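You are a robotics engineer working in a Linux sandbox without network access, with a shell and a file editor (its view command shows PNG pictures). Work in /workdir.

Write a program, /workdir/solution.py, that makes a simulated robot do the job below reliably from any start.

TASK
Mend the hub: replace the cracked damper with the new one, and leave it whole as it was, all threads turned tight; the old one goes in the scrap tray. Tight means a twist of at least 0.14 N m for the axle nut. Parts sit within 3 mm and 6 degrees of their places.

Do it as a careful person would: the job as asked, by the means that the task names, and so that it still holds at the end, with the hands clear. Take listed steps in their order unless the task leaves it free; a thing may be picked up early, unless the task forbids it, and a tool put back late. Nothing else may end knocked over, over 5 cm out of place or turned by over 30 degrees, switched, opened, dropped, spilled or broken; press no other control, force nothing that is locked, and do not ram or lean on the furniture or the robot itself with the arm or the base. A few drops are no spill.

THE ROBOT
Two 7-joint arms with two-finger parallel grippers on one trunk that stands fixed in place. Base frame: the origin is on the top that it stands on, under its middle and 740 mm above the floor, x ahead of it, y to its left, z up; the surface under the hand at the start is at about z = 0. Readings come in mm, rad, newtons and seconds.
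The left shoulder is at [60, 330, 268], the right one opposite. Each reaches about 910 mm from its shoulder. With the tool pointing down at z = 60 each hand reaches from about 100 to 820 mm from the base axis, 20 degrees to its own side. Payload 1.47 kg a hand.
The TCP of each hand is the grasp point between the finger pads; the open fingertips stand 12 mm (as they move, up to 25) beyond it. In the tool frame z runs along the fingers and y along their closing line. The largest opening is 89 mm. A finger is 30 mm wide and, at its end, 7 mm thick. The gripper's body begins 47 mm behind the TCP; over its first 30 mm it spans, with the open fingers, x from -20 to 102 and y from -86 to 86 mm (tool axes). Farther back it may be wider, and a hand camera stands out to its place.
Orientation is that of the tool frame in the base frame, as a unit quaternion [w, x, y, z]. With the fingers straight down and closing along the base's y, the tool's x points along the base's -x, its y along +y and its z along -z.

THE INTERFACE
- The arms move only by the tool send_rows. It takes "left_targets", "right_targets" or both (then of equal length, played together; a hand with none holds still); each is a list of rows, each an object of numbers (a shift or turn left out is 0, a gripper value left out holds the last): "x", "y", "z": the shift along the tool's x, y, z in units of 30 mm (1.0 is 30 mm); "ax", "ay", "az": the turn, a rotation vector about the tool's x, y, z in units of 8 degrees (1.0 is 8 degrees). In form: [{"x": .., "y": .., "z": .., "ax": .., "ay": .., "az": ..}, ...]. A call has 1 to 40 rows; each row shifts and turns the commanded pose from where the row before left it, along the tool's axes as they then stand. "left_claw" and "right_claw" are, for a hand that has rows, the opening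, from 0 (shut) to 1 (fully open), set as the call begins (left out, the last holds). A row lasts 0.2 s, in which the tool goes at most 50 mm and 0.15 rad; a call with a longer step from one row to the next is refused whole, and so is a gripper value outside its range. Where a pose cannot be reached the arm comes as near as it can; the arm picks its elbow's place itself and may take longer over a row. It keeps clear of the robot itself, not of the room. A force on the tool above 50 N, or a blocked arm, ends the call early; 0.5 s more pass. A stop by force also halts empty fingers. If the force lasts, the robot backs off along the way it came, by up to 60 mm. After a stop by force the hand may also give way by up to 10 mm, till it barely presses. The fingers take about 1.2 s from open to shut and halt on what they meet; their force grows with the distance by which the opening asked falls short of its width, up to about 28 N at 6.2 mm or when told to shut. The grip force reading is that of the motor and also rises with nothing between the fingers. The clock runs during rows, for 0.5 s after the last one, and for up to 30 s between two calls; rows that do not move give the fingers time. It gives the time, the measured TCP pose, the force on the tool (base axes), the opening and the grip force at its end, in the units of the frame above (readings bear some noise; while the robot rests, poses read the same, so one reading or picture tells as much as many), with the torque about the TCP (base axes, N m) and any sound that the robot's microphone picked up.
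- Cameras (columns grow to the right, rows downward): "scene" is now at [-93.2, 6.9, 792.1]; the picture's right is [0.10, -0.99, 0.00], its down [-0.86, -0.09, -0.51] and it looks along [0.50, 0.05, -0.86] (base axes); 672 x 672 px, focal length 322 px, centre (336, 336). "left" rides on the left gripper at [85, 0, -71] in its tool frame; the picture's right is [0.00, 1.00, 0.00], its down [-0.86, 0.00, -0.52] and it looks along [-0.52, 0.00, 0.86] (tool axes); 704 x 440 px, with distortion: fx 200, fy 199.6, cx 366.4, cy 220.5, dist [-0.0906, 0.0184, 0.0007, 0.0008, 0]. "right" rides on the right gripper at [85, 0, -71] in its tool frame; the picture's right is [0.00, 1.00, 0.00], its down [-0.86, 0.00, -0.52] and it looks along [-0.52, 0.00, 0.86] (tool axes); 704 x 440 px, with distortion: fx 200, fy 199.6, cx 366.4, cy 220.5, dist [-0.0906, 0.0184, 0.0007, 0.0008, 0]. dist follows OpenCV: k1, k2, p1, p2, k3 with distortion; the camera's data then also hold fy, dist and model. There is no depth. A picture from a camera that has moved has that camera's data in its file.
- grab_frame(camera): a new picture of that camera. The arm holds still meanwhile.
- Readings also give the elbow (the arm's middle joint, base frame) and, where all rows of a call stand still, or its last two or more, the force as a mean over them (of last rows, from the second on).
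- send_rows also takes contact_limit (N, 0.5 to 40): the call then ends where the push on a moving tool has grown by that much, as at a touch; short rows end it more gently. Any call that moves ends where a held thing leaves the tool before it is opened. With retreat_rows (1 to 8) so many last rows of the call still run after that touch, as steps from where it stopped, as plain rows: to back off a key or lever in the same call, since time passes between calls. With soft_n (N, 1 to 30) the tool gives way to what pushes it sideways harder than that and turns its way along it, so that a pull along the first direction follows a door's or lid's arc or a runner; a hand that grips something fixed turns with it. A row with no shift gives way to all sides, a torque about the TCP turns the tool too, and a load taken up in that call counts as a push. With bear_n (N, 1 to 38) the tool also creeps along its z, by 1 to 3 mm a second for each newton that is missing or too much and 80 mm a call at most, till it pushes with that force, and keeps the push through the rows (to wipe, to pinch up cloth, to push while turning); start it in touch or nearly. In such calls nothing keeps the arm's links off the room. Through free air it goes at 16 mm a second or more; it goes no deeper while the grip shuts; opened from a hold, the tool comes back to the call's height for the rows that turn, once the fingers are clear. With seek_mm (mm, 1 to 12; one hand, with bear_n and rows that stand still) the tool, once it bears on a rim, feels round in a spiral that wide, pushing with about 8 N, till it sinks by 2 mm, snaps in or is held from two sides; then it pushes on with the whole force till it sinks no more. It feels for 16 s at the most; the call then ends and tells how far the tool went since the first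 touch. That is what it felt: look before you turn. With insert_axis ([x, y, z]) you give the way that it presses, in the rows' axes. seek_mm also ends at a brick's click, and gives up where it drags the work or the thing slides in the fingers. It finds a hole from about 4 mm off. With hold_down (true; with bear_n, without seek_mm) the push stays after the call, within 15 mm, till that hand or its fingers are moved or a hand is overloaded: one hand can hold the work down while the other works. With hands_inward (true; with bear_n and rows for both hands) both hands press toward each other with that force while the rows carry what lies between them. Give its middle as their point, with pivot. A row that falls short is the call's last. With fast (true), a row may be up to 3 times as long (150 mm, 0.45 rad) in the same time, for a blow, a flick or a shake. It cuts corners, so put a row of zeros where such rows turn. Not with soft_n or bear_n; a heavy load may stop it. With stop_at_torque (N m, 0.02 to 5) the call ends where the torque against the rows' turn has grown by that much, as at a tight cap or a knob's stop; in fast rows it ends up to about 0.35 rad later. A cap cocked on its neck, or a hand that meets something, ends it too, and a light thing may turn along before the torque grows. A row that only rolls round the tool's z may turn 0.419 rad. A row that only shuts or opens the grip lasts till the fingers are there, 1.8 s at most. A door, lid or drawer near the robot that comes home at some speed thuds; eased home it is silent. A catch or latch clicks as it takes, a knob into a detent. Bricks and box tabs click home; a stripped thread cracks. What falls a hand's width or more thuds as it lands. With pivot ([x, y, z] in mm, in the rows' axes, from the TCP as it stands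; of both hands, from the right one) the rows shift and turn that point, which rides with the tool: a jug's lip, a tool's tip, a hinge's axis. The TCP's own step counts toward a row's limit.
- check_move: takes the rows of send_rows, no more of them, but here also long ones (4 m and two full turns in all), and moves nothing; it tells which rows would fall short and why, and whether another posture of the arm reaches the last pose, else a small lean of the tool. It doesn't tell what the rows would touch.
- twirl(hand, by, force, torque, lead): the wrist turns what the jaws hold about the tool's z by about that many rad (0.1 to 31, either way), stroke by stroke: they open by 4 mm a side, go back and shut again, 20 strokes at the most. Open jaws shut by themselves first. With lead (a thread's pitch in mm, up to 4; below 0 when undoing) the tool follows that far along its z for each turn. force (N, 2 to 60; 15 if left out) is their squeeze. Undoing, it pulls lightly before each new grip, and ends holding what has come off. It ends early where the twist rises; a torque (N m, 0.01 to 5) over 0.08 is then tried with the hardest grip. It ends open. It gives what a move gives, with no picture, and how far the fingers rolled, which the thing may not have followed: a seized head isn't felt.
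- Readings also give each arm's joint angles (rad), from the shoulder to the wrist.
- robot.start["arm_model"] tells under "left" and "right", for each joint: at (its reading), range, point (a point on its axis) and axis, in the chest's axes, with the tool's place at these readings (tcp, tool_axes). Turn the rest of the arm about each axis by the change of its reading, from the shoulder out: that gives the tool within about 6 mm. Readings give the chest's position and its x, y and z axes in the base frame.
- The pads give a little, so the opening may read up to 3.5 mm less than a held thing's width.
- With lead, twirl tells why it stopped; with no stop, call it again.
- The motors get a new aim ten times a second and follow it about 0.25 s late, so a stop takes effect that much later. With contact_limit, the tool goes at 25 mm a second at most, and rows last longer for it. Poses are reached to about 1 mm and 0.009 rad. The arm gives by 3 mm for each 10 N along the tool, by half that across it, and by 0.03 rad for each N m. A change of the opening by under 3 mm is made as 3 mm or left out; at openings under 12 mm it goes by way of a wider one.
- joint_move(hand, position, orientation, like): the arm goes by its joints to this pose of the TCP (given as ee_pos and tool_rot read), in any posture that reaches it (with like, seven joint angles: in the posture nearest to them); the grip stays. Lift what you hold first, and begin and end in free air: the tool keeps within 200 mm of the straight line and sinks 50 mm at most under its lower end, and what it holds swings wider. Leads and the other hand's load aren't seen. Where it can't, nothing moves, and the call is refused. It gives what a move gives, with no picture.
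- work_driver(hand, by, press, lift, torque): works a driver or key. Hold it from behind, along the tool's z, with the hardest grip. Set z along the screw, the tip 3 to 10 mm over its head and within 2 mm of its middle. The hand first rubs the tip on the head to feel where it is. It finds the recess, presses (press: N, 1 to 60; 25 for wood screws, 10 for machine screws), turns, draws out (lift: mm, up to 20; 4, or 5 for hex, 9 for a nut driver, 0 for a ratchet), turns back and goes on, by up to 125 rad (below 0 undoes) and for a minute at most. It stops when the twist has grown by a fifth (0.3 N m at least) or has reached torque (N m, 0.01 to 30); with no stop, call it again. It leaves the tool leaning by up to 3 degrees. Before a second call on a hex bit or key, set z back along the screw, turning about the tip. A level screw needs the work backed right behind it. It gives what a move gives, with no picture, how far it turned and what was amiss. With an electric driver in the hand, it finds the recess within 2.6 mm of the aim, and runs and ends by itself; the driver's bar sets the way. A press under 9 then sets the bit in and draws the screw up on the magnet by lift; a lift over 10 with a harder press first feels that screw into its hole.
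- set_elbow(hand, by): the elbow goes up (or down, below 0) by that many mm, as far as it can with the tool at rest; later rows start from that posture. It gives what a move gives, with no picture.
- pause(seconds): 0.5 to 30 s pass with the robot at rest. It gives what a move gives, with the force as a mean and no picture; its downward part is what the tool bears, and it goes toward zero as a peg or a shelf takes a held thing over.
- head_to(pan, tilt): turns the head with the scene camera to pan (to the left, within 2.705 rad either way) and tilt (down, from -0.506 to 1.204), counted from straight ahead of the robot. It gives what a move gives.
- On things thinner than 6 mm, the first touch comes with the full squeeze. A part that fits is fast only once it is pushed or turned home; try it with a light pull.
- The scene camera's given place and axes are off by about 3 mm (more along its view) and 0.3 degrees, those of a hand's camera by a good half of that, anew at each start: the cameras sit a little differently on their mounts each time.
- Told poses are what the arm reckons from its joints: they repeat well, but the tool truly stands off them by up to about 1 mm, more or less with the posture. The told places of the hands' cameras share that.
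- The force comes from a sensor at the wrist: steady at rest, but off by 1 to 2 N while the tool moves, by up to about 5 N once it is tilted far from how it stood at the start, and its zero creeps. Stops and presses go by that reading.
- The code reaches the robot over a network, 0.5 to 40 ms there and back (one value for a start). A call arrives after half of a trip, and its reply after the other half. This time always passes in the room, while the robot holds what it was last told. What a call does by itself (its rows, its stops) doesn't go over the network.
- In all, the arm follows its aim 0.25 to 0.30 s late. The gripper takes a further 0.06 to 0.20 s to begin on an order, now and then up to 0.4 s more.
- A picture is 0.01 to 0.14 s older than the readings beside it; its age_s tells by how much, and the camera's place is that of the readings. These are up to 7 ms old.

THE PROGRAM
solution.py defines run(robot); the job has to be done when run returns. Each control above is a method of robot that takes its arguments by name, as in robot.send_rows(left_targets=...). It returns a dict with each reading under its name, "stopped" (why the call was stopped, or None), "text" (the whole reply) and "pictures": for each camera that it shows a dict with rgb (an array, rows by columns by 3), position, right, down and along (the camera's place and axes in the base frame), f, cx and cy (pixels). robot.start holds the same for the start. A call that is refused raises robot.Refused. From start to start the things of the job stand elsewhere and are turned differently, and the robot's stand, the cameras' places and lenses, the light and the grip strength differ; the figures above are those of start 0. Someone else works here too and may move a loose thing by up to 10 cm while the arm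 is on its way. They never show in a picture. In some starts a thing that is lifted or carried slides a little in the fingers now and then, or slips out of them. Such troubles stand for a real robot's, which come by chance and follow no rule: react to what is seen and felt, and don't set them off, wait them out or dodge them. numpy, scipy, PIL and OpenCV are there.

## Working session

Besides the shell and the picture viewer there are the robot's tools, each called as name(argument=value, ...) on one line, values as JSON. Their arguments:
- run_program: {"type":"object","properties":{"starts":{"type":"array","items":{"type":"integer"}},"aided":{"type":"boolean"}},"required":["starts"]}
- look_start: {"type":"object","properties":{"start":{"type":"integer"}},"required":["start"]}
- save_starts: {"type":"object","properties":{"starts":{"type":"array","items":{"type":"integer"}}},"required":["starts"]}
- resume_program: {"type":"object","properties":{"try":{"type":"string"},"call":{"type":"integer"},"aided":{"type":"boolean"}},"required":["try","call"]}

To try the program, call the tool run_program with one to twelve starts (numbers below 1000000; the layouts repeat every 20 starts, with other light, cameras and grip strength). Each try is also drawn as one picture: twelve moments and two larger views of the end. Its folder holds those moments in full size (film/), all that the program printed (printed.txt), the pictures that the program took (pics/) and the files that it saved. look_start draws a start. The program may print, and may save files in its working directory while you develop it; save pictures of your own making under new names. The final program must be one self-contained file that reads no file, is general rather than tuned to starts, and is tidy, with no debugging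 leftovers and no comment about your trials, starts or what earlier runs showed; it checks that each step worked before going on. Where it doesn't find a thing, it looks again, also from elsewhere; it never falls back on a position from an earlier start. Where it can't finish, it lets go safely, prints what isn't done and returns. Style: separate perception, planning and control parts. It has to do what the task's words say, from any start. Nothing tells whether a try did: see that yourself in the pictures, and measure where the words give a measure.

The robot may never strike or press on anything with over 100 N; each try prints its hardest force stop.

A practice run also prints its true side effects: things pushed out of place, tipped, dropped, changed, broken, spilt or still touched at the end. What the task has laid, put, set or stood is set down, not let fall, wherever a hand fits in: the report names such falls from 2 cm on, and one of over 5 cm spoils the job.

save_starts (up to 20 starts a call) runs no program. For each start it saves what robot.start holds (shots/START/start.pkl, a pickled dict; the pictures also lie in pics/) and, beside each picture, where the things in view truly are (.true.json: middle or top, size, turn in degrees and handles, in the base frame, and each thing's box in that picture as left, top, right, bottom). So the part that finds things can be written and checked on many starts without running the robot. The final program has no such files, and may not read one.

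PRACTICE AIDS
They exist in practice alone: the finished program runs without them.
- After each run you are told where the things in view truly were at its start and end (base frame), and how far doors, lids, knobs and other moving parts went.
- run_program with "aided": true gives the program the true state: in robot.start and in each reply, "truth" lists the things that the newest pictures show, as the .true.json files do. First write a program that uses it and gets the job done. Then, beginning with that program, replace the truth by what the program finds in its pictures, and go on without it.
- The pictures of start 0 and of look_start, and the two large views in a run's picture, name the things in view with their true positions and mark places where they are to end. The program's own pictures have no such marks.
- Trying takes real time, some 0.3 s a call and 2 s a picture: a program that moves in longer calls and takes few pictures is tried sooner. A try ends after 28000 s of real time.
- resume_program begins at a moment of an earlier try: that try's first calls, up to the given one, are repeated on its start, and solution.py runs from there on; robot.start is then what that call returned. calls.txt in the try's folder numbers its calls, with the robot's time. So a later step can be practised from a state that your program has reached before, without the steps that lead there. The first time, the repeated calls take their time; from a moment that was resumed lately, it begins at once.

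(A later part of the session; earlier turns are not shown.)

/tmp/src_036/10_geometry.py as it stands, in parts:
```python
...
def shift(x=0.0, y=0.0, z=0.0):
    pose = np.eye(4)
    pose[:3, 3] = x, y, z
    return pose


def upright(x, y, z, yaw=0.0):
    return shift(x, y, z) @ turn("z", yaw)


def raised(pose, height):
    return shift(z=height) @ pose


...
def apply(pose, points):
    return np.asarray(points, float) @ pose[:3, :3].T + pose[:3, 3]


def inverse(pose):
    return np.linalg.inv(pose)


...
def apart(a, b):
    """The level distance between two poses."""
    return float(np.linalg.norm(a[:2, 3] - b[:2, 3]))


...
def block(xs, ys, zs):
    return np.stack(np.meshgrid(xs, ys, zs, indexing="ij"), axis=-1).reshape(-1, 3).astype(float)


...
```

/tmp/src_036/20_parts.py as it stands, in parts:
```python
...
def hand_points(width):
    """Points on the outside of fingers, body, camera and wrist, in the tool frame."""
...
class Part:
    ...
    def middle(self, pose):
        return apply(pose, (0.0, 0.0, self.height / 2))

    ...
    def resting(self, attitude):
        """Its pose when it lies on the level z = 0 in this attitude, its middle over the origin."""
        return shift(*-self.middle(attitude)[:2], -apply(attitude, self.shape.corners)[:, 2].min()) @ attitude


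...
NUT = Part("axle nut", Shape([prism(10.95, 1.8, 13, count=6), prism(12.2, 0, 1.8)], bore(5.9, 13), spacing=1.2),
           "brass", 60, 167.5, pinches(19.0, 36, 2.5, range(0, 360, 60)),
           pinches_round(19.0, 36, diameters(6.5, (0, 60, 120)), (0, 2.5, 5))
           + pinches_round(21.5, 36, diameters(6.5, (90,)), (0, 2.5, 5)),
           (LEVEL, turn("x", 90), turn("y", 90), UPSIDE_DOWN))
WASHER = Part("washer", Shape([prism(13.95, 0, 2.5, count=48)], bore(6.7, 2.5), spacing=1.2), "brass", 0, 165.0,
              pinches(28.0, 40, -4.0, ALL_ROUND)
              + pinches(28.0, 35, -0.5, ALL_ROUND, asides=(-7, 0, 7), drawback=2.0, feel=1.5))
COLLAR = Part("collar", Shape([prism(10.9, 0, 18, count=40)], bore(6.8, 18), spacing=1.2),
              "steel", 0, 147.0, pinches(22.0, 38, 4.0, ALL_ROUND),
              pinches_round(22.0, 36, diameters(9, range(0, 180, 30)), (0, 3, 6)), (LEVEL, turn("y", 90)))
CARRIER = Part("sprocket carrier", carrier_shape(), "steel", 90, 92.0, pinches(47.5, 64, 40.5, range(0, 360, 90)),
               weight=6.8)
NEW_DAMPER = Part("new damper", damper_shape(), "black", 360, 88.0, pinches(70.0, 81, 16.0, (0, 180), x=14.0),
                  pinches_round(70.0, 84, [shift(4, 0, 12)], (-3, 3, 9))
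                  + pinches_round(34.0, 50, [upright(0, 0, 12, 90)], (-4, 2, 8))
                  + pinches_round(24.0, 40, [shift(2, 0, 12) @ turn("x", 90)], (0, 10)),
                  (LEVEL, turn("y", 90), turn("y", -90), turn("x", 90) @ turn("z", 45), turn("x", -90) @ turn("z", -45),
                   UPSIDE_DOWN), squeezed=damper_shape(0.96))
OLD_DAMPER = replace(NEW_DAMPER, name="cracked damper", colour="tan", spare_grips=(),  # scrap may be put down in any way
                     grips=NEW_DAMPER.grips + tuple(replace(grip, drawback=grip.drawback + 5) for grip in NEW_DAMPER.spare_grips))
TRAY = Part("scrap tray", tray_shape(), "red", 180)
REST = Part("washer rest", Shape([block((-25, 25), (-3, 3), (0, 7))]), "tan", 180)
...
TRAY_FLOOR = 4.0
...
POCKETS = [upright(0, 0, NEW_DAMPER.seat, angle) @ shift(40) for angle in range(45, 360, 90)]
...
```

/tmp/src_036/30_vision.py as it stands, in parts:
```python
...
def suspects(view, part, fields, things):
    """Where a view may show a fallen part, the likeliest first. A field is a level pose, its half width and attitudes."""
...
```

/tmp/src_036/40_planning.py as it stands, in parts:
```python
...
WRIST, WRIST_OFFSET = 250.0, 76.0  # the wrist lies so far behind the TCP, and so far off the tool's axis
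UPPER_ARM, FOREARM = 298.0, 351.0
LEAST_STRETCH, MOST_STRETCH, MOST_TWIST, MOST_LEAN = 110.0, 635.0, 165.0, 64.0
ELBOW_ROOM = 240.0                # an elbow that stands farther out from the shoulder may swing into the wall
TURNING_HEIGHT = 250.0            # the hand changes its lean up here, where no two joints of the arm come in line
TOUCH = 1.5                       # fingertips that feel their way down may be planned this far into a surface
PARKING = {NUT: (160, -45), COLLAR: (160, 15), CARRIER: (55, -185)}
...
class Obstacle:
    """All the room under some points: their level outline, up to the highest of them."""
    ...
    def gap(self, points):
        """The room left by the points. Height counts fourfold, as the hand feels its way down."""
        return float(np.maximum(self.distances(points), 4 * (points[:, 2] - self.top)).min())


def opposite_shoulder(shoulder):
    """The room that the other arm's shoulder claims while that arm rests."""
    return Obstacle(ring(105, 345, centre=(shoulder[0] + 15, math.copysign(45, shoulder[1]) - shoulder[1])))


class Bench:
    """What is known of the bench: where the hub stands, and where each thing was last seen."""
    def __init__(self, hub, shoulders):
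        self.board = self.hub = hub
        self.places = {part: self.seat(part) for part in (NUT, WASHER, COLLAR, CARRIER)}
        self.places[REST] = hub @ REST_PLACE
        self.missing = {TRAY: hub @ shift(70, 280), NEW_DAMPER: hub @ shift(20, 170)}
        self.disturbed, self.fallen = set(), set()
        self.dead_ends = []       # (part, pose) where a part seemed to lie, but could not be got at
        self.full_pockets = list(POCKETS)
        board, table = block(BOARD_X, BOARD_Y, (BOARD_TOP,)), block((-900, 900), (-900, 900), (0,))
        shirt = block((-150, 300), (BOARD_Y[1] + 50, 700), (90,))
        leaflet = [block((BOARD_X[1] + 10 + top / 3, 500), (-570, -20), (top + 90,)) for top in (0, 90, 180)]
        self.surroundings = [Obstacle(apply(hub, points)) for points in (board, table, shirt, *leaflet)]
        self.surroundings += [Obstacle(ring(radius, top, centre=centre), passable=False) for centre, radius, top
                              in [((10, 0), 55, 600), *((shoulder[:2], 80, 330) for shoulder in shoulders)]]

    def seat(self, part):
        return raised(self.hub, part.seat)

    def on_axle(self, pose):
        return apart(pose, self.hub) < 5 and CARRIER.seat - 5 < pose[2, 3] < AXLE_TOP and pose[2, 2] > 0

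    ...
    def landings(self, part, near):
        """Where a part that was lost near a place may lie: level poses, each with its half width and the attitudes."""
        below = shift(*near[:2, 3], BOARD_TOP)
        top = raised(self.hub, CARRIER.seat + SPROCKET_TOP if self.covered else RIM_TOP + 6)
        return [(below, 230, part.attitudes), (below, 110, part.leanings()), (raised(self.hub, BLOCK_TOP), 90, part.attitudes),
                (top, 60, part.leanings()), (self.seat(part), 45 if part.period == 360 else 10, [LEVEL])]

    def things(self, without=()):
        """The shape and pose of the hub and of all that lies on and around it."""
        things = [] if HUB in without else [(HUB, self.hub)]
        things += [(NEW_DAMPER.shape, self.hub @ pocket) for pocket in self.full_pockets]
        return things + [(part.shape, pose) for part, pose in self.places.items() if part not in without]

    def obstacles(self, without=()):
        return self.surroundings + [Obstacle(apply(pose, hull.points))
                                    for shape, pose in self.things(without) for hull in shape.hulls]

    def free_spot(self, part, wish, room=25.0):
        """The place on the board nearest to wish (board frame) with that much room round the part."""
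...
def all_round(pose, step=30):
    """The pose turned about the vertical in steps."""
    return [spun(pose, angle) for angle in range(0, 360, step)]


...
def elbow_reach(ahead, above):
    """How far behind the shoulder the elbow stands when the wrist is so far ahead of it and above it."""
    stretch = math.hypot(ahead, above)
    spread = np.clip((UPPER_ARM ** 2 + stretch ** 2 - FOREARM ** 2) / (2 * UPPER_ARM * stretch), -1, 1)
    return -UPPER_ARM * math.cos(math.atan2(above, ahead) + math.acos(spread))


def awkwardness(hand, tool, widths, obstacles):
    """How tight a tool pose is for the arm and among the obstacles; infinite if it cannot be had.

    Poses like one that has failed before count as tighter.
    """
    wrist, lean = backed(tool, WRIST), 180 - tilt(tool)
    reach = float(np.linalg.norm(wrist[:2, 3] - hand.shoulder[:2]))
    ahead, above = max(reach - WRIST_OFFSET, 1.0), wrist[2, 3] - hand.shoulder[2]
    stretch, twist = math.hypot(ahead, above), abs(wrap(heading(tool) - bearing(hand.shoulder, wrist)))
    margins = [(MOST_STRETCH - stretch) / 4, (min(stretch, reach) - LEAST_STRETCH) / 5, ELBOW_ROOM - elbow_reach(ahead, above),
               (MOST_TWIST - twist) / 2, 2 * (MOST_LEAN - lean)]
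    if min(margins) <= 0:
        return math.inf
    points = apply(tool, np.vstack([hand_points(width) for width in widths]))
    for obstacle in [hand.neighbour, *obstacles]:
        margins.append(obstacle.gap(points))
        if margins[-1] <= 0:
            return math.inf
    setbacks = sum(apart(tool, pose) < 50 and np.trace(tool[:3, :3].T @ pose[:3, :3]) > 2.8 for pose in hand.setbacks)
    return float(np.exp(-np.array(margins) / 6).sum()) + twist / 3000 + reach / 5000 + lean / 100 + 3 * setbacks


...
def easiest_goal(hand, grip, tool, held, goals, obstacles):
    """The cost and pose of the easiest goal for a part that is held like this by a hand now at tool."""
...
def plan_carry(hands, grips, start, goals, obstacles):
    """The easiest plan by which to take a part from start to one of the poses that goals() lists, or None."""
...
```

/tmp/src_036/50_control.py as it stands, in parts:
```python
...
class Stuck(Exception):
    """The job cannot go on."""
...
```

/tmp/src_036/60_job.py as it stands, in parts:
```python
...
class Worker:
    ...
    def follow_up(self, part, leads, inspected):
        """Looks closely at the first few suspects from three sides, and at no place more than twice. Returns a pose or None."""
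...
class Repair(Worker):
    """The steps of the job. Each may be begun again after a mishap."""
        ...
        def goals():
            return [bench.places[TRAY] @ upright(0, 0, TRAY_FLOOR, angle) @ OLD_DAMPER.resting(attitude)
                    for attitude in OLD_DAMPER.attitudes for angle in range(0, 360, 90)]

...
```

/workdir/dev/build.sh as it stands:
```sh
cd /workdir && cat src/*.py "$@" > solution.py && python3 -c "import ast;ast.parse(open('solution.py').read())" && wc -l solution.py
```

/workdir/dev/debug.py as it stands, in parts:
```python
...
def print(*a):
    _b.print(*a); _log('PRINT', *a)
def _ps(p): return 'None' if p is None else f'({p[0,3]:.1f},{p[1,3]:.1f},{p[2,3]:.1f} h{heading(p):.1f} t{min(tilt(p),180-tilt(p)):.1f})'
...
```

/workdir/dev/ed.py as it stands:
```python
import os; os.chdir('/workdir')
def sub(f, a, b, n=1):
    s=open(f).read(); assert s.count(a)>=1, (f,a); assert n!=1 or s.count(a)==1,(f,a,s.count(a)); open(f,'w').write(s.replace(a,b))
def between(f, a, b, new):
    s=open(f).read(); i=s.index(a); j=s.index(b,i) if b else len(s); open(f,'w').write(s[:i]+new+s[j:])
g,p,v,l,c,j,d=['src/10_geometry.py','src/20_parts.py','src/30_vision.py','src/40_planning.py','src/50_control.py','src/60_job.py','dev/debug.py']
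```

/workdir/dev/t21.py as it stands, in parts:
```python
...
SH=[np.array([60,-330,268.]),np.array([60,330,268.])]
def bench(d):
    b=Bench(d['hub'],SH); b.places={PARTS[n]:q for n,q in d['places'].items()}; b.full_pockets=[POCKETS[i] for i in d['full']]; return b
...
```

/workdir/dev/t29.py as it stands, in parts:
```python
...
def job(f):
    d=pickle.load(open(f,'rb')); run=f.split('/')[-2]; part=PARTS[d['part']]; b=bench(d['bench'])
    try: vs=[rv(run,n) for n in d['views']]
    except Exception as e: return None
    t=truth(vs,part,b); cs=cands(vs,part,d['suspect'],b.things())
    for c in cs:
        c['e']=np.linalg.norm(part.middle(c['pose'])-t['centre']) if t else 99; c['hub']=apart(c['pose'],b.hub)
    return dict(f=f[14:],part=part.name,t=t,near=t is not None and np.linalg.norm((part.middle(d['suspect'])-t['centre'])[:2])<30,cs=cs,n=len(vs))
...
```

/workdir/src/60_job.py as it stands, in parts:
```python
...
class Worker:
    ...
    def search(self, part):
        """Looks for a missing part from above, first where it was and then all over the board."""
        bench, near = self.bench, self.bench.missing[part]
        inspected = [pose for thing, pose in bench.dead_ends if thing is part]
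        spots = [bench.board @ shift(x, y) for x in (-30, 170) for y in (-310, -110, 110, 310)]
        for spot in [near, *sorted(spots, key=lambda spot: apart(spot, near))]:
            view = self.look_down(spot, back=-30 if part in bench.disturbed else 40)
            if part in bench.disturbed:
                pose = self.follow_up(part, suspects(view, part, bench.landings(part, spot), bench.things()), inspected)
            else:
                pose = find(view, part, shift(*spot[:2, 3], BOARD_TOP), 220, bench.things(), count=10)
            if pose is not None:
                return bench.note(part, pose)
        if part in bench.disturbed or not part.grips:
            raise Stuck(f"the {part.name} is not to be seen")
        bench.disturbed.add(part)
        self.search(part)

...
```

```bash
cd /workdir; cat > /tmp/e1.py <<'EOF'
exec(open('/workdir/dev/ed.py').read())
sub(l,'''ELBOW_ROOM = 240.0                # an elbow that stands farther out from the shoulder may swing into the wall
''','')
sub(l,'''UPPER_ARM, FOREARM = 298.0, 351.0
''','''UPPER_ARM, FOREARM, ELBOW_RADIUS = 298.0, 351.0, 55.0
''')
sub(l,'''        self.surroundings = [Obstacle(apply(hub, points)) for points in (board, table, shirt, *leaflet)]
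''','''        walls = block((450, 900), (-900, 900), (900,)), block((-900, 900), (-900, -570), (900,))
        self.surroundings = [Obstacle(apply(hub, points)) for points in (board, table, shirt, *leaflet)]
        self.surroundings += [Obstacle(apply(hub, points), passable=False) for points in walls]
''')
sub(l,'''    def on_axle(self, pose):
''','''    def seats(self, part):
        """The places on the hub that can hold a part."""
        empty = [self.hub @ pocket for pocket in POCKETS if not any(pocket is full for full in self.full_pockets)]
        return empty if part in (OLD_DAMPER, NEW_DAMPER) else [self.seat(part)]

    def on_axle(self, pose):
''')
sub(l,'''    def things(self, without=()):
''','''    def leads(self, part, near, suspects):
        """Where to look closely for a lost part: a seat under the place of the loss, then the suspects that lie in the open."""
        exposed = [pose for pose in suspects
                   if all(obstacle.gap(part.middle(raised(pose, 15))[None]) > -10 for obstacle in self.surroundings)]
        return [seat for seat in self.seats(part) if apart(seat, near) < 30] + exposed

    def things(self, without=()):
''')
sub(l,'''    """How far behind the shoulder the elbow stands when the wrist is so far ahead of it and above it."""''',
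'''    """How far from the shoulder the elbow may swing out when the wrist is so far ahead of it and above it."""''')
sub(l,'''    return -UPPER_ARM * math.cos(math.atan2(above, ahead) + math.acos(spread))
''','''    return max(-UPPER_ARM * math.cos(math.atan2(above, ahead) + math.acos(spread)), 0) + ELBOW_RADIUS
''')
sub(l,'''    margins = [(MOST_STRETCH - stretch) / 4, (min(stretch, reach) - LEAST_STRETCH) / 5, ELBOW_ROOM - elbow_reach(ahead, above),
               (MOST_TWIST - twist) / 2, 2 * (MOST_LEAN - lean)]
''','''    margins = [(MOST_STRETCH - stretch) / 4, (min(stretch, reach) - LEAST_STRETCH) / 5,
               (MOST_TWIST - twist) / 2, 2 * (MOST_LEAN - lean)]
''')
sub(l,'''    points = apply(tool, np.vstack([hand_points(width) for width in widths]))
    for obstacle in [hand''','''    elbow = hand.shoulder + (0, math.copysign(elbow_reach(ahead, above), hand.shoulder[1]), 150)
    points = np.vstack([elbow, *(apply(tool, hand_points(width)) for width in widths)])
    for obstacle in [hand''')
sub(j,'''                pose = self.follow_up(part, suspects(view, part, bench.landings(part, spot), bench.things()), inspected)
''','''                seen = suspects(view, part, bench.landings(part, spot), bench.things())
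                pose = self.follow_up(part, bench.leads(part, spot, seen), inspected)
''')
EOF
python3 /tmp/e1.py && sed -i 's/def leads(self, part, near, suspects)/def leads(self, part, near, seen)/; s/exposed = \[pose for pose in suspects$/exposed = [pose for pose in seen/; s/then the suspects that lie in the open/then what was seen in the open/' src/40_planning.py
for s in runs/026_start* runs/037_start*; do echo -n "$s "; grep -h "hub False" $s/log.txt | head -1 | cut -c1-60 | tr '\n' ' '; grep -A12 "put the cracked damper in the tray" $s/log.txt | grep -m1 "plan" | cut -c1-120; echo; done | grep -v '^$'
```

```text
runs/026_start46 [333] hub False (234.5,-104.2,0.0 h0.5 t0.0) m 0.75 [] [346] plan (206.5,-132.8,88.0 h-134.5 t0.0) ('right', '(196.7,-142.7,122.3 h45.5 t0.0)', 70.0, 1.79)
runs/026_start47 [380] hub False None  [] [480] plan (206.1,-183.4,88.0 h-134.9 t0.0) ('right', '(196.3,-193.3,122.3 h45.1 t0.0)', 70.0, 1.89)
runs/026_start48 [334] hub False (233.8,-104.8,0.0 h-0.1 t0.0) m 0.69 [] [348] plan (205.4,-133.1,88.0 h-135.1 t0.0) ('right', '(195.5,-142.9,122.3 h44.9 t0.0)', 70.0, 1.79)
runs/026_start49 [327] hub False (234.4,-155.1,0.0 h0.1 t0.0) m 0.71 [] [340] plan (206.2,-183.4,88.0 h-134.9 t0.0) ('right', '(196.3,-193.3,122.3 h45.1 t0.0)', 70.0, 1.89)
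runs/026_start50 [334] hub False (234.8,-55.7,0.0 h0.1 t0.0) m 0.70 [] [352] plan (206.6,-84.0,88.0 h-134.9 t0.0) ('left', '(196.7,-93.9,122.3 h45.1 t0.0)', 70.0, 1.82)
runs/026_start51 [331] hub False (283.4,-156.2,0.0 h0.3 t0.0) m 0.73 [] [351] plan (255.2,-184.6,88.0 h-134.7 t0.0) ('right', '(245.4,-194.5,122.3 h45.3 t0.0)', 70.0, 1.78)
runs/026_start52 [378] hub False (233.9,-104.3,0.0 h0.0 t0.0) m 0.69 [] [391] plan (205.6,-132.6,88.0 h-135.0 t0.0) ('right', '(195.7,-142.5,122.3 h45.0 t0.0)', 70.0, 1.75)
runs/026_start53 [333] hub False (283.5,-155.4,0.0 h-0.0 t0.0) m 0.67 [] [353] plan (255.2,-183.7,88.0 h-135.0 t0.0) ('right', '(245.3,-193.6,122.3 h45.0 t0.0)', 70.0, 1.78)
runs/026_start54 [326] hub False (283.4,-155.4,0.0 h-0.0 t0.0) m 0.78 [] [345] plan (255.1,-183.7,88.0 h-135.0 t0.0) ('right', '(245.2,-193.6,122.3 h45.0 t0.0)', 70.0, 1.78)
runs/026_start55 [332] hub False (283.8,-154.8,0.0 h0.2 t0.0) m 0.74 [] [351] plan (255.6,-183.2,88.0 h-134.8 t0.0) ('right', '(245.7,-193.1,122.3 h45.2 t0.0)', 70.0, 1.78)
runs/026_start56 [326] hub False (285.0,-205.4,0.0 h-0.1 t0.0) m 0.70 [] [345] plan (256.7,-233.7,88.0 h-135.1 t0.0) ('right', '(246.7,-243.6,122.3 h44.9 t0.0)', 70.0, 1.84)
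runs/026_start57 [341] hub False (283.9,-154.5,0.0 h0.1 t0.0) m 0.77 [] [361] plan (255.7,-182.8,88.0 h-134.9 t0.0) ('right', '(245.8,-192.7,122.3 h45.1 t0.0)', 70.0, 1.78)
runs/037_start58 [344] hub False (283.6,-155.9,0.0 h0.0 t0.0) m 0.72 [] [368] plan (255.4,-184.2,88.0 h-135.0 t0.0) ('right', '(245.5,-194.1,122.3 h45.0 t0.0)', 70.0, 1.78)
runs/037_start59 [340] hub False (283.7,-104.9,0.0 h-0.2 t0.0) m 0.71 [] [362] plan (255.4,-133.1,88.0 h-135.2 t0.0) ('right', '(245.4,-142.9,122.3 h44.8 t0.0)', 70.0, 1.77)
runs/037_start60 [334] hub False (283.7,-105.7,0.0 h0.2 t0.0) m 0.70 [] [358] plan (255.5,-134.1,88.0 h-134.8 t0.0) ('right', '(245.6,-144.0,122.3 h45.2 t0.0)', 70.0, 1.77)
runs/037_start61 [335] hub False (233.8,-205.7,0.0 h0.1 t0.0) m 0.79 [] [474] plan (205.9,-234.0,88.0 h-134.8 t0.0) None
runs/037_start62 
runs/037_start63 [343] hub False (233.6,-205.6,0.0 h0.1 t0.0) m 0.74 [] [370] plan (205.4,-233.9,88.0 h-134.9 t0.0) None
runs/037_start64 [328] hub False (235.4,-204.2,0.0 h0.2 t0.0) m 0.74 [] [424] plan (207.3,-232.9,88.0 h-134.7 t0.0) None
runs/037_start65 [338] hub False (284.9,-155.1,0.0 h0.2 t0.0) m 0.71 [] [361] plan (256.8,-183.5,88.0 h-134.8 t0.0) ('right', '(246.9,-193.5,122.3 h45.2 t0.0)', 70.0, 1.78)
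runs/037_start66 [339] hub False (233.8,-105.0,0.0 h0.2 t0.0) m 0.74 [] [357] plan (205.6,-133.4,88.0 h-134.8 t0.0) ('right', '(195.8,-143.3,122.3 h45.2 t0.0)', 70.0, 1.79)
runs/037_start67 [338] hub False (234.6,-154.7,0.0 h0.1 t0.0) m 0.73 [] [356] plan (206.4,-183.1,88.0 h-134.9 t0.0) ('right', '(196.5,-193.0,122.3 h45.1 t0.0)', 70.0, 1.93)
runs/037_start68 [332] hub False (234.0,-104.7,0.0 h0.2 t0.0) m 0.74 [] [348] plan (205.8,-133.1,88.0 h-134.8 t0.0) ('right', '(196.0,-143.1,122.3 h45.2 t0.0)', 70.0, 1.79)
runs/037_start69 [334] hub False (234.8,-155.0,0.0 h0.0 t0.0) m 0.69 [] [352] plan (206.6,-183.3,88.0 h-135.0 t0.0) ('right', '(196.7,-193.2,122.3 h45.0 t0.0)', 70.0, 1.93)
```

```bash
cd /workdir; cat > dev/t40.py <<'EOF'
exec(open('/workdir/dev/t21.py').read().split("if __name__")[0])
class H:
    def __init__(s,side,sh): s.side=side; s.shoulder=sh; s.neighbour=opposite_shoulder(sh); s.setbacks=[]
hands=[H('right',SH[0]),H('left',SH[1])]
for hx in (234,284):
  for hy in (-55,-105,-155,-205):
    b=Bench(shift(hx,hy),SH); out=[]
    b.places[TRAY]=b.hub@shift(88,330,12); b.places[NEW_DAMPER]=b.hub@upright(-80,150,12,-8)
    def go(part,goals):
        p=plan_carry(hands,part.grips,b.places[part],goals,b.obstacles([part]))
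        out.append('None' if p is None else f'{p.hand.side[0]}{p.cost:.1f}')
        if p: return easiest_goal(p.hand,p.grip,b.places[part]@p.grip.tool,inverse(p.grip.tool),goals(),b.obstacles([part]))[1]
    for part in (NUT,WASHER,COLLAR,CARRIER):
        g=(lambda: all_round(raised(b.places[REST], REST.height))) if part is WASHER else (lambda: all_round(b.free_spot(part, PARKING[part]), 360 if part is CARRIER else 30))
        b.places[part]=go(part,g)
    out.append('|')
    for pk in POCKETS:
        b.full_pockets=[q for q in POCKETS if q is not pk]; b.places[OLD_DAMPER]=b.hub@pk
        go(OLD_DAMPER,lambda:[b.places[TRAY] @ upright(0, 0, TRAY_FLOOR, angle) @ OLD_DAMPER.resting(attitude) for attitude in OLD_DAMPER.attitudes for angle in range(0, 360, 90)])
        del b.places[OLD_DAMPER]; go(NEW_DAMPER,lambda:[b.hub@pk])
    out.append('|')
    for part in (CARRIER,COLLAR,WASHER,NUT):
        b.places[part]=go(part,lambda: all_round(b.seat(part), 90 if part is CARRIER else 30))
    print(hx,hy,*out)
EOF
python3 dev/t40.py
```

```text
234 -55 r1.0 r1.4 r0.8 r0.3 | l1.8 r1.6 l1.8 r1.7 r1.8 r1.7 l1.8 r1.7 | r0.3 r0.8 r1.4 r1.0
234 -105 r1.0 r1.3 r0.7 r0.3 | r1.8 r1.6 l1.7 r1.7 r1.8 r1.8 l1.7 l1.6 | r0.3 r0.7 r1.3 r1.0
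234 -155 r1.0 r1.3 r0.8 r0.4 | r1.7 r1.6 r1.8 r1.7 r1.9 None l1.8 r1.7 | r0.4 r0.7 r1.3 r1.0
234 -205 r1.0 r1.3 r0.8 r0.4 | r1.7 r1.6 r1.8 r1.8 r2.1 r2.3 l1.8 r1.7 | r0.4 r0.8 r1.3 r1.0
284 -55 r1.0 r1.3 r0.8 r0.2 | l1.7 r1.6 l1.7 r1.7 l1.7 r1.7 l1.7 l1.7 | r0.2 r0.8 r1.3 r1.0
284 -105 r1.0 r1.3 r0.8 r0.2 | l1.7 r1.6 l1.7 r1.7 r1.8 r1.7 l1.7 r1.6 | r0.2 r0.8 r1.3 r1.0
284 -155 r1.0 r1.2 r0.8 r0.2 | r1.7 r1.6 l1.7 r1.7 r1.8 r1.7 l1.8 r1.6 | r0.2 r0.8 r1.2 r1.0
284 -205 r1.0 r1.2 r0.8 r0.2 | r1.7 r1.6 l1.8 r1.7 r1.8 r1.8 r1.8 r1.6 | r0.2 r0.8 r1.2 r1.0
```

```bash
cd /workdir; cat > dev/seat_test.py <<'EOF'


def _probe(job, part, expect):
    b = job.bench; keep = b.places.pop(part, None)
    pose = job.follow_up(part, b.seats(part), [])
    _b.print('PROBE', part.name, 'expect', expect, 'got', _ps(pose), 'OK' if (pose is not None) == expect else 'WRONG')
    if keep is not None: b.places[part] = keep
_park0 = Repair.park
def _park(self, part):
    if part not in self.bench.missing: _probe(self, part, True)
    _park0(self, part); _probe(self, part, False)
Repair.park = _park
_scrap0 = Repair.scrap
def _scrap(self):
    if OLD_DAMPER not in self.bench.missing: _probe(self, OLD_DAMPER, True)
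    _scrap0(self); _probe(self, OLD_DAMPER, False); _probe(self, NEW_DAMPER, False)
Repair.scrap = _scrap
_fit0 = Repair.fit_damper
def _fit(self):
    _fit0(self); _probe(self, NEW_DAMPER, True); raise Stuck('probe done')
Repair.fit_damper = _fit
EOF
sh dev/build.sh dev/debug.py dev/seat_test.py
```

```text
1815 solution.py
```

run_program(starts=[61,62,63,64,50,47])

```text
start 61: the program ran to its end; ended at 1282 s after 338 calls; force stops 0; side effects: none; picture: runs/038_start61/film.png
truly, at the start (base frame, mm): damper middle [152.0, -55.0, 24.0], turned -8.0 degrees; sprocket carrier middle [234.0, -205.0, 119.0], turned -90.0 degrees; axle collar middle [234.0, -205.0, 156.0], turned -90.0 degrees; axle washer middle [234.0, -205.0, 166.0], turned -90.0 degrees; axle nut middle [234.0, -205.0, 174.0], turned -90.0 degrees; scrap tray top [322.0, 125.0, 16.0], turned -90.0 degrees; hub leaflet middle [585.0, -516.0, 133.0], turned -89.0 degrees; wheel hub middle [234.0, -205.0, 98.0], turned -90.0 degrees; scrap tray middle [322.0, 125.0, 26.0], turned -90.0 degrees; hub board middle [302.0, -205.0, 10.0], turned -90.0 degrees
truly, at the end (base frame, mm): damper middle [313.0, -79.0, 29.0], turned -178.0 degrees; damper middle [262.0, -233.0, 100.0], turned -45.0 degrees; damper middle [262.0, -177.0, 100.0], turned 45.0 degrees; damper middle [206.0, -177.0, 100.0], turned 135.0 degrees; sprocket carrier middle [288.0, -393.0, 40.0], turned -90.0 degrees; axle collar middle [393.0, -188.0, 21.0], turned -83.0 degrees; axle washer middle [283.0, -535.0, 20.0], turned -120.0 degrees; axle nut middle [394.0, -248.0, 19.0], turned 60.0 degrees; cracked damper middle [322.0, 126.0, 28.0], turned -90.0 degrees; scrap tray top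 [322.0, 125.0, 16.0], turned -90.0 degrees; blue work t-shirt middle [268.0, 343.0, 43.0], its own corners (two of the hem, then the upper outer ends) [[385.0, 309.0, 2.0], [314.0, 451.0, 2.0], [264.0, 421.0, 9.0], [293.0, 301.0, 1.0]], the middle of its top edge [201.0, 447.0, 5.0], 12% lying open; hub leaflet middle [585.0, -516.0, 133.0], turned -89.0 degrees; wheel hub middle [234.0, -205.0, 98.0], turned -90.0 degrees; red bullet plug middle [102.0, 566.0, 6.0], turned -180.0 degrees; hub board middle [302.0, -205.0, 10.0], turned -90.0 degrees
PROBE axle nut expect True got None WRONG
PROBE axle nut expect False got None OK
PROBE washer expect True got (234.1,-205.8,165.3 h-0.7 t0.0) OK
PROBE washer expect False got None OK
PROBE collar expect True got (233.9,-205.6,145.7 h-0.7 t0.0) OK
PROBE collar expect False got None OK
PROBE sprocket carrier expect True got (233.8,-205.8,92.2 h0.2 t0.0) OK
PROBE sprocket carrier expect False got None OK
PROBE cracked damper expect True got (205.0,-234.9,88.6 h-133.4 t0.0) OK
PROBE cracked damper expect False got None OK
PROBE new damper expect False got None OK
Mishap: the right hand did not get to its goal: out of reach.
Mishap: the right hand did not get to its goal: out of reach.
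Mishap: the new damper slipped out of the fingers.
Mishap: the fingers met something on the way down to the new damper.
Mishap: the left hand did not get to its goal: out of reach.
Mishap: the fingers met something on the way down to the new damper.
Mishap: the left hand did not get to its goal: out of reach.
Mishap: the fingers met something on the way down to the new damper.
Mishap: the left hand did not get to its goal: out of reach.
Mishap: the fingers met something on the way down to the new damper.
Stopped: too many mishaps. Not done: fit the new damper; refit the sprocket carrier; refit the collar; refit the washer; refit and tighten the axle nut; check that the cracked damper is still in the tray; take the hands away.

start 62: the program ran to its end; ended at 747 s after 213 calls; force stops 0; side effects: none; picture: runs/038_start62/film.png
truly, at the start (base frame, mm): damper middle [241.0, -15.0, 24.0], turned -30.0 degrees; damper middle [312.0, -177.0, 100.0], turned 45.0 degrees; damper middle [256.0, -177.0, 100.0], turned 135.0 degrees; sprocket carrier middle [284.0, -205.0, 119.0], turned -90.0 degrees; axle collar middle [284.0, -205.0, 156.0], turned -90.0 degrees; axle washer middle [284.0, -205.0, 166.0], turned -90.0 degrees; axle nut middle [284.0, -205.0, 174.0], turned -90.0 degrees; cracked damper middle [256.0, -233.0, 100.0], turned -135.0 degrees; scrap tray top [372.0, 125.0, 16.0], turned -90.0 degrees; scrap tray middle [372.0, 125.0, 26.0], turned -90.0 degrees; wheel hub middle [284.0, -205.0, 98.0], turned -90.0 degrees; hub board middle [352.0, -205.0, 10.0], turned -90.0 degrees; hub leaflet middle [631.0, -403.0, 133.0], turned -93.0 degrees
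truly, at the end (base frame, mm): damper middle [256.0, -233.0, 100.0], turned -135.0 degrees; damper middle [312.0, -234.0, 100.0], turned -45.0 degrees; damper middle [312.0, -177.0, 100.0], turned 45.0 degrees; damper middle [256.0, -177.0, 100.0], turned 135.0 degrees; sprocket carrier middle [339.0, -395.0, 40.0], turned -90.0 degrees; axle collar middle [444.0, -189.0, 21.0], turned -82.0 degrees; axle washer middle [332.0, -535.0, 20.0], turned -120.0 degrees; axle nut middle [445.0, -248.0, 19.0], turned 60.0 degrees; cracked damper middle [371.0, 128.0, 28.0], turned -90.0 degrees; scrap tray top [372.0, 125.0, 16.0], turned -90.0 degrees; blue work t-shirt middle [318.0, 343.0, 43.0], its own corners (two of the hem, then the upper outer ends) [[435.0, 309.0, 2.0], [365.0, 450.0, 2.0], [314.0, 421.0, 9.0], [343.0, 301.0, 1.0]], the middle of its top edge [251.0, 447.0, 5.0], 12% lying open; red bullet plug middle [152.0, 566.0, 6.0], turned 180.0 degrees; wheel hub middle [284.0, -205.0, 98.0], turned -90.0 degrees; hub leaflet middle [631.0, -403.0, 133.0], turned -93.0 degrees; hub board middle [352.0, -205.0, 10.0], turned -90.0 degrees
PROBE axle nut expect True got None WRONG
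PROBE axle nut expect False got None OK
PROBE washer expect True got (284.5,-205.3,164.9 h-0.8 t0.0) OK
PROBE washer expect False got None OK
PROBE collar expect True got (284.1,-204.9,145.7 h-0.7 t0.0) OK
PROBE collar expect False got None OK
PROBE sprocket carrier expect True got (284.3,-205.4,92.1 h0.2 t0.0) OK
PROBE sprocket carrier expect False got None OK
PROBE cracked damper expect True got (255.7,-234.3,88.7 h-134.7 t0.0) OK
PROBE cracked damper expect False got None OK
PROBE new damper expect False got None OK
PROBE new damper expect True got (256.6,-232.9,88.4 h-136.2 t0.0) OK
Stopped: probe done. Not done: fit the new damper; refit the sprocket carrier; refit the collar; refit the washer; refit and tighten the axle nut; check that the cracked damper is still in the tray; take the hands away.

start 63: the program ran to its end; ended at 750 s after 220 calls; force stops 0; side effects: none; picture: runs/038_start63/film.png
truly, at the start (base frame, mm): damper middle [267.0, -70.0, 24.0], turned -116.0 degrees; sprocket carrier middle [234.0, -205.0, 119.0], turned -90.0 degrees; axle collar middle [234.0, -205.0, 156.0], turned -90.0 degrees; axle washer middle [234.0, -205.0, 166.0], turned -90.0 degrees; axle nut middle [234.0, -205.0, 174.0], turned -90.0 degrees; scrap tray top [322.0, 125.0, 16.0], turned -90.0 degrees; hub leaflet middle [580.0, -457.0, 133.0], turned -88.0 degrees; scrap tray middle [322.0, 125.0, 26.0], turned -90.0 degrees; wheel hub middle [234.0, -205.0, 98.0], turned -90.0 degrees; hub board middle [302.0, -205.0, 10.0], turned -90.0 degrees
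truly, at the end (base frame, mm): damper middle [206.0, -233.0, 100.0], turned -135.0 degrees; damper middle [262.0, -233.0, 100.0], turned -45.0 degrees; damper middle [262.0, -177.0, 100.0], turned 45.0 degrees; damper middle [206.0, -177.0, 100.0], turned 135.0 degrees; sprocket carrier middle [288.0, -394.0, 40.0], turned -90.0 degrees; axle collar middle [393.0, -189.0, 21.0], turned -99.0 degrees; axle washer middle [282.0, -535.0, 20.0], turned -120.0 degrees; axle nut middle [393.0, -247.0, 19.0], turned 60.0 degrees; cracked damper middle [322.0, 125.0, 28.0], turned -90.0 degrees; scrap tray top [322.0, 125.0, 16.0], turned -90.0 degrees; blue work t-shirt middle [268.0, 343.0, 43.0], its own corners (two of the hem, then the upper outer ends) [[385.0, 309.0, 2.0], [315.0, 450.0, 2.0], [264.0, 421.0, 9.0], [293.0, 301.0, 1.0]], the middle of its top edge [201.0, 447.0, 5.0], 12% lying open; hub leaflet middle [580.0, -457.0, 133.0], turned -88.0 degrees; wheel hub middle [234.0, -205.0, 98.0], turned -90.0 degrees; red bullet plug middle [102.0, 566.0, 6.0], turned 180.0 degrees; hub board middle [302.0, -205.0, 10.0], turned -90.0 degrees
PROBE axle nut expect True got (234.1,-205.4,167.4 h32.4 t0.0) OK
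PROBE axle nut expect False got None OK
PROBE washer expect True got (233.6,-205.4,164.8 h-0.2 t0.0) OK
PROBE washer expect False got None OK
PROBE collar expect True got (233.6,-205.2,145.2 h-0.3 t0.0) OK
PROBE collar expect False got None OK
PROBE sprocket carrier expect True got (233.8,-205.5,92.0 h-0.1 t0.0) OK
PROBE sprocket carrier expect False got None OK
PROBE cracked damper expect True got (204.4,-234.5,87.6 h-134.2 t0.0) OK
PROBE cracked damper expect False got None OK
PROBE new damper expect False got None OK
PROBE new damper expect True got (204.8,-233.9,89.2 h-135.0 t0.0) OK
Stopped: probe done. Not done: fit the new damper; refit the sprocket carrier; refit the collar; refit the washer; refit and tighten the axle nut; check that the cracked damper is still in the tray; take the hands away.

start 64: the program ran to its end; ended at 743 s after 217 calls; force stops 0; side effects: none; picture: runs/038_start64/film.png
truly, at the start (base frame, mm): damper middle [169.0, -70.0, 24.0], turned 136.0 degrees; sprocket carrier middle [234.0, -205.0, 119.0], turned -90.0 degrees; axle collar middle [234.0, -205.0, 156.0], turned -90.0 degrees; axle washer middle [234.0, -205.0, 166.0], turned -90.0 degrees; axle nut middle [234.0, -205.0, 174.0], turned -90.0 degrees; scrap tray top [322.0, 125.0, 16.0], turned -90.0 degrees; scrap tray middle [322.0, 125.0, 26.0], turned -90.0 degrees; wheel hub middle [234.0, -205.0, 98.0], turned -90.0 degrees; hub board middle [302.0, -205.0, 10.0], turned -90.0 degrees
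truly, at the end (base frame, mm): damper middle [205.0, -234.0, 100.0], turned -135.0 degrees; damper middle [262.0, -234.0, 100.0], turned -45.0 degrees; damper middle [262.0, -177.0, 100.0], turned 45.0 degrees; damper middle [206.0, -177.0, 100.0], turned 135.0 degrees; sprocket carrier middle [289.0, -392.0, 40.0], turned -90.0 degrees; axle collar middle [392.0, -188.0, 21.0], turned -90.0 degrees; axle washer middle [280.0, -534.0, 20.0], turned -120.0 degrees; axle nut middle [393.0, -245.0, 19.0], turned 60.0 degrees; cracked damper middle [324.0, 125.0, 28.0], turned -90.0 degrees; scrap tray top [322.0, 125.0, 16.0], turned -90.0 degrees; blue work t-shirt middle [268.0, 343.0, 43.0], its own corners (two of the hem, then the upper outer ends) [[385.0, 309.0, 2.0], [315.0, 450.0, 2.0], [264.0, 421.0, 9.0], [293.0, 301.0, 1.0]], the middle of its top edge [201.0, 447.0, 5.0], 12% lying open; hub leaflet middle [577.0, -513.0, 133.0], turned -91.0 degrees; wheel hub middle [234.0, -205.0, 98.0], turned -90.0 degrees; red bullet plug middle [102.0, 566.0, 6.0], turned 180.0 degrees; hub board middle [302.0, -205.0, 10.0], turned -90.0 degrees
PROBE axle nut expect True got (235.3,-204.2,167.1 h29.9 t0.0) OK
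PROBE axle nut expect False got None OK
PROBE washer expect True got (235.4,-204.4,164.9 h-0.3 t0.0) OK
PROBE washer expect False got None OK
PROBE collar expect True got (235.1,-204.3,145.9 h0.3 t0.0) OK
PROBE collar expect False got None OK
PROBE sprocket carrier expect True got (235.4,-204.4,91.9 h0.2 t0.0) OK
PROBE sprocket carrier expect False got None OK
PROBE cracked damper expect True got (206.2,-233.3,88.1 h-133.3 t0.0) OK
PROBE cracked damper expect False got None OK
PROBE new damper expect False got None OK
PROBE new damper expect True got (206.1,-233.6,88.1 h-134.9 t0.0) OK
Stopped: probe done. Not done: fit the new damper; refit the sprocket carrier; refit the collar; refit the washer; refit and tighten the axle nut; check that the cracked damper is still in the tray; take the hands away.

start 50: the program ran to its end; ended at 726 s after 208 calls; force stops 0; side effects: none; picture: runs/038_start50/film.png
truly, at the start (base frame, mm): damper middle [275.0, 111.0, 24.0], turned -131.0 degrees; sprocket carrier middle [234.0, -55.0, 119.0], turned -90.0 degrees; axle collar middle [234.0, -55.0, 156.0], turned -90.0 degrees; axle washer middle [234.0, -55.0, 166.0], turned -90.0 degrees; axle nut middle [234.0, -55.0, 174.0], turned -90.0 degrees; scrap tray top [322.0, 275.0, 16.0], turned -90.0 degrees; scrap tray middle [322.0, 275.0, 26.0], turned -90.0 degrees; wheel hub middle [234.0, -55.0, 98.0], turned -90.0 degrees; hub board middle [302.0, -55.0, 10.0], turned -90.0 degrees; blue work t-shirt middle [268.0, 493.0, 43.0], its own corners (two of the hem, then the upper outer ends) [[384.0, 459.0, 2.0], [314.0, 601.0, 2.0], [264.0, 571.0, 9.0], [293.0, 451.0, 1.0]], the middle of its top edge [201.0, 597.0, 5.0], 12% lying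 open; hub leaflet middle [591.0, -360.0, 133.0], turned -90.0 degrees
truly, at the end (base frame, mm): damper middle [207.0, -83.0, 100.0], turned -135.0 degrees; damper middle [262.0, -83.0, 100.0], turned -45.0 degrees; damper middle [262.0, -27.0, 100.0], turned 45.0 degrees; damper middle [206.0, -27.0, 100.0], turned 135.0 degrees; sprocket carrier middle [288.0, -244.0, 40.0], turned -90.0 degrees; axle collar middle [393.0, -39.0, 21.0], turned -98.0 degrees; axle washer middle [283.0, -385.0, 20.0], turned -120.0 degrees; axle nut middle [394.0, -97.0, 19.0], turned 0.0 degrees; cracked damper middle [325.0, 273.0, 28.0], turned -91.0 degrees; scrap tray top [322.0, 275.0, 16.0], turned -90.0 degrees; blue work t-shirt middle [268.0, 493.0, 43.0], its own corners (two of the hem, then the upper outer ends) [[384.0, 459.0, 2.0], [314.0, 601.0, 2.0], [264.0, 571.0, 9.0], [293.0, 451.0, 1.0]], the middle of its top edge [201.0, 597.0, 5.0], 12% lying open; scrap tray middle [322.0, 275.0, 26.0], turned -90.0 degrees; hub leaflet middle [591.0, -360.0, 133.0], turned -90.0 degrees
PROBE axle nut expect True got (234.6,-55.8,167.2 h31.5 t0.0) OK
PROBE axle nut expect False got None OK
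PROBE washer expect True got (234.7,-55.7,165.0 h-0.6 t0.0) OK
PROBE washer expect False got None OK
PROBE collar expect True got (234.4,-55.6,145.8 h0.1 t0.0) OK
PROBE collar expect False got None OK
PROBE sprocket carrier expect True got (234.7,-55.8,92.1 h0.2 t0.0) OK
PROBE sprocket carrier expect False got None OK
PROBE cracked damper expect True got (205.3,-84.2,87.3 h-135.7 t0.0) OK
PROBE cracked damper expect False got None OK
PROBE new damper expect False got None OK
PROBE new damper expect True got (207.0,-83.9,87.5 h-134.4 t0.0) OK
Stopped: probe done. Not done: fit the new damper; refit the sprocket carrier; refit the collar; refit the washer; refit and tighten the axle nut; check that the cracked damper is still in the tray; take the hands away.

start 47: the program ran to its end; ended at 795 s after 239 calls; force stops 0; side effects: none; picture: runs/038_start47/film.png
truly, at the start (base frame, mm): damper middle [266.0, 50.0, 24.0], turned 126.0 degrees; damper middle [206.0, -127.0, 100.0], turned 135.0 degrees; sprocket carrier middle [234.0, -155.0, 119.0], turned -90.0 degrees; axle collar middle [234.0, -155.0, 156.0], turned -90.0 degrees; axle washer middle [234.0, -155.0, 166.0], turned -90.0 degrees; axle nut middle [234.0, -155.0, 174.0], turned -90.0 degrees; scrap tray top [322.0, 175.0, 16.0], turned -90.0 degrees; wheel hub middle [234.0, -155.0, 98.0], turned -90.0 degrees; scrap tray middle [322.0, 175.0, 26.0], turned -90.0 degrees; hub board middle [302.0, -155.0, 10.0], turned -90.0 degrees
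truly, at the end (base frame, mm): damper middle [206.0, -184.0, 100.0], turned -135.0 degrees; damper middle [262.0, -183.0, 100.0], turned -45.0 degrees; damper middle [262.0, -127.0, 100.0], turned 45.0 degrees; damper middle [206.0, -127.0, 100.0], turned 135.0 degrees; sprocket carrier middle [289.0, -343.0, 40.0], turned -90.0 degrees; axle collar middle [394.0, -139.0, 21.0], turned -98.0 degrees; axle washer middle [284.0, -485.0, 20.0], turned -120.0 degrees; axle nut middle [396.0, -197.0, 19.0], turned 0.0 degrees; cracked damper middle [324.0, 178.0, 28.0], turned -90.0 degrees; scrap tray top [322.0, 175.0, 16.0], turned -90.0 degrees; blue work t-shirt middle [268.0, 393.0, 43.0], its own corners (two of the hem, then the upper outer ends) [[384.0, 359.0, 2.0], [314.0, 501.0, 2.0], [264.0, 471.0, 9.0], [293.0, 351.0, 1.0]], the middle of its top edge [201.0, 497.0, 5.0], 12% lying open; hub leaflet middle [570.0, -457.0, 133.0], turned -91.0 degrees; yellow bullet plug middle [174.0, 616.0, 6.0], turned -180.0 degrees; red bullet plug middle [102.0, 616.0, 6.0], turned -180.0 degrees; wheel hub middle [234.0, -155.0, 98.0], turned -90.0 degrees; scrap tray middle [322.0, 175.0, 26.0], turned -90.0 degrees
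PROBE axle nut expect True got (234.4,-155.0,168.1 h29.2 t0.0) OK
Mishap: the axle nut slipped out of the fingers.
PROBE axle nut expect False got None OK
PROBE washer expect True got (234.4,-155.1,165.2 h-0.8 t0.0) OK
PROBE washer expect False got None OK
PROBE collar expect True got (233.2,-155.9,146.1 h-0.7 t3.9) OK
PROBE collar expect False got None OK
PROBE sprocket carrier expect True got (234.4,-155.2,92.0 h-0.1 t0.0) OK
PROBE sprocket carrier expect False got None OK
PROBE cracked damper expect True got (205.5,-183.5,88.2 h-135.0 t0.0) OK
PROBE cracked damper expect False got None OK
PROBE new damper expect False got None OK
PROBE new damper expect True got (205.9,-184.1,88.0 h-135.1 t0.0) OK
Stopped: probe done. Not done: fit the new damper; refit the sprocket carrier; refit the collar; refit the washer; refit and tighten the axle nut; check that the cracked damper is still in the tray; take the hands away.
```

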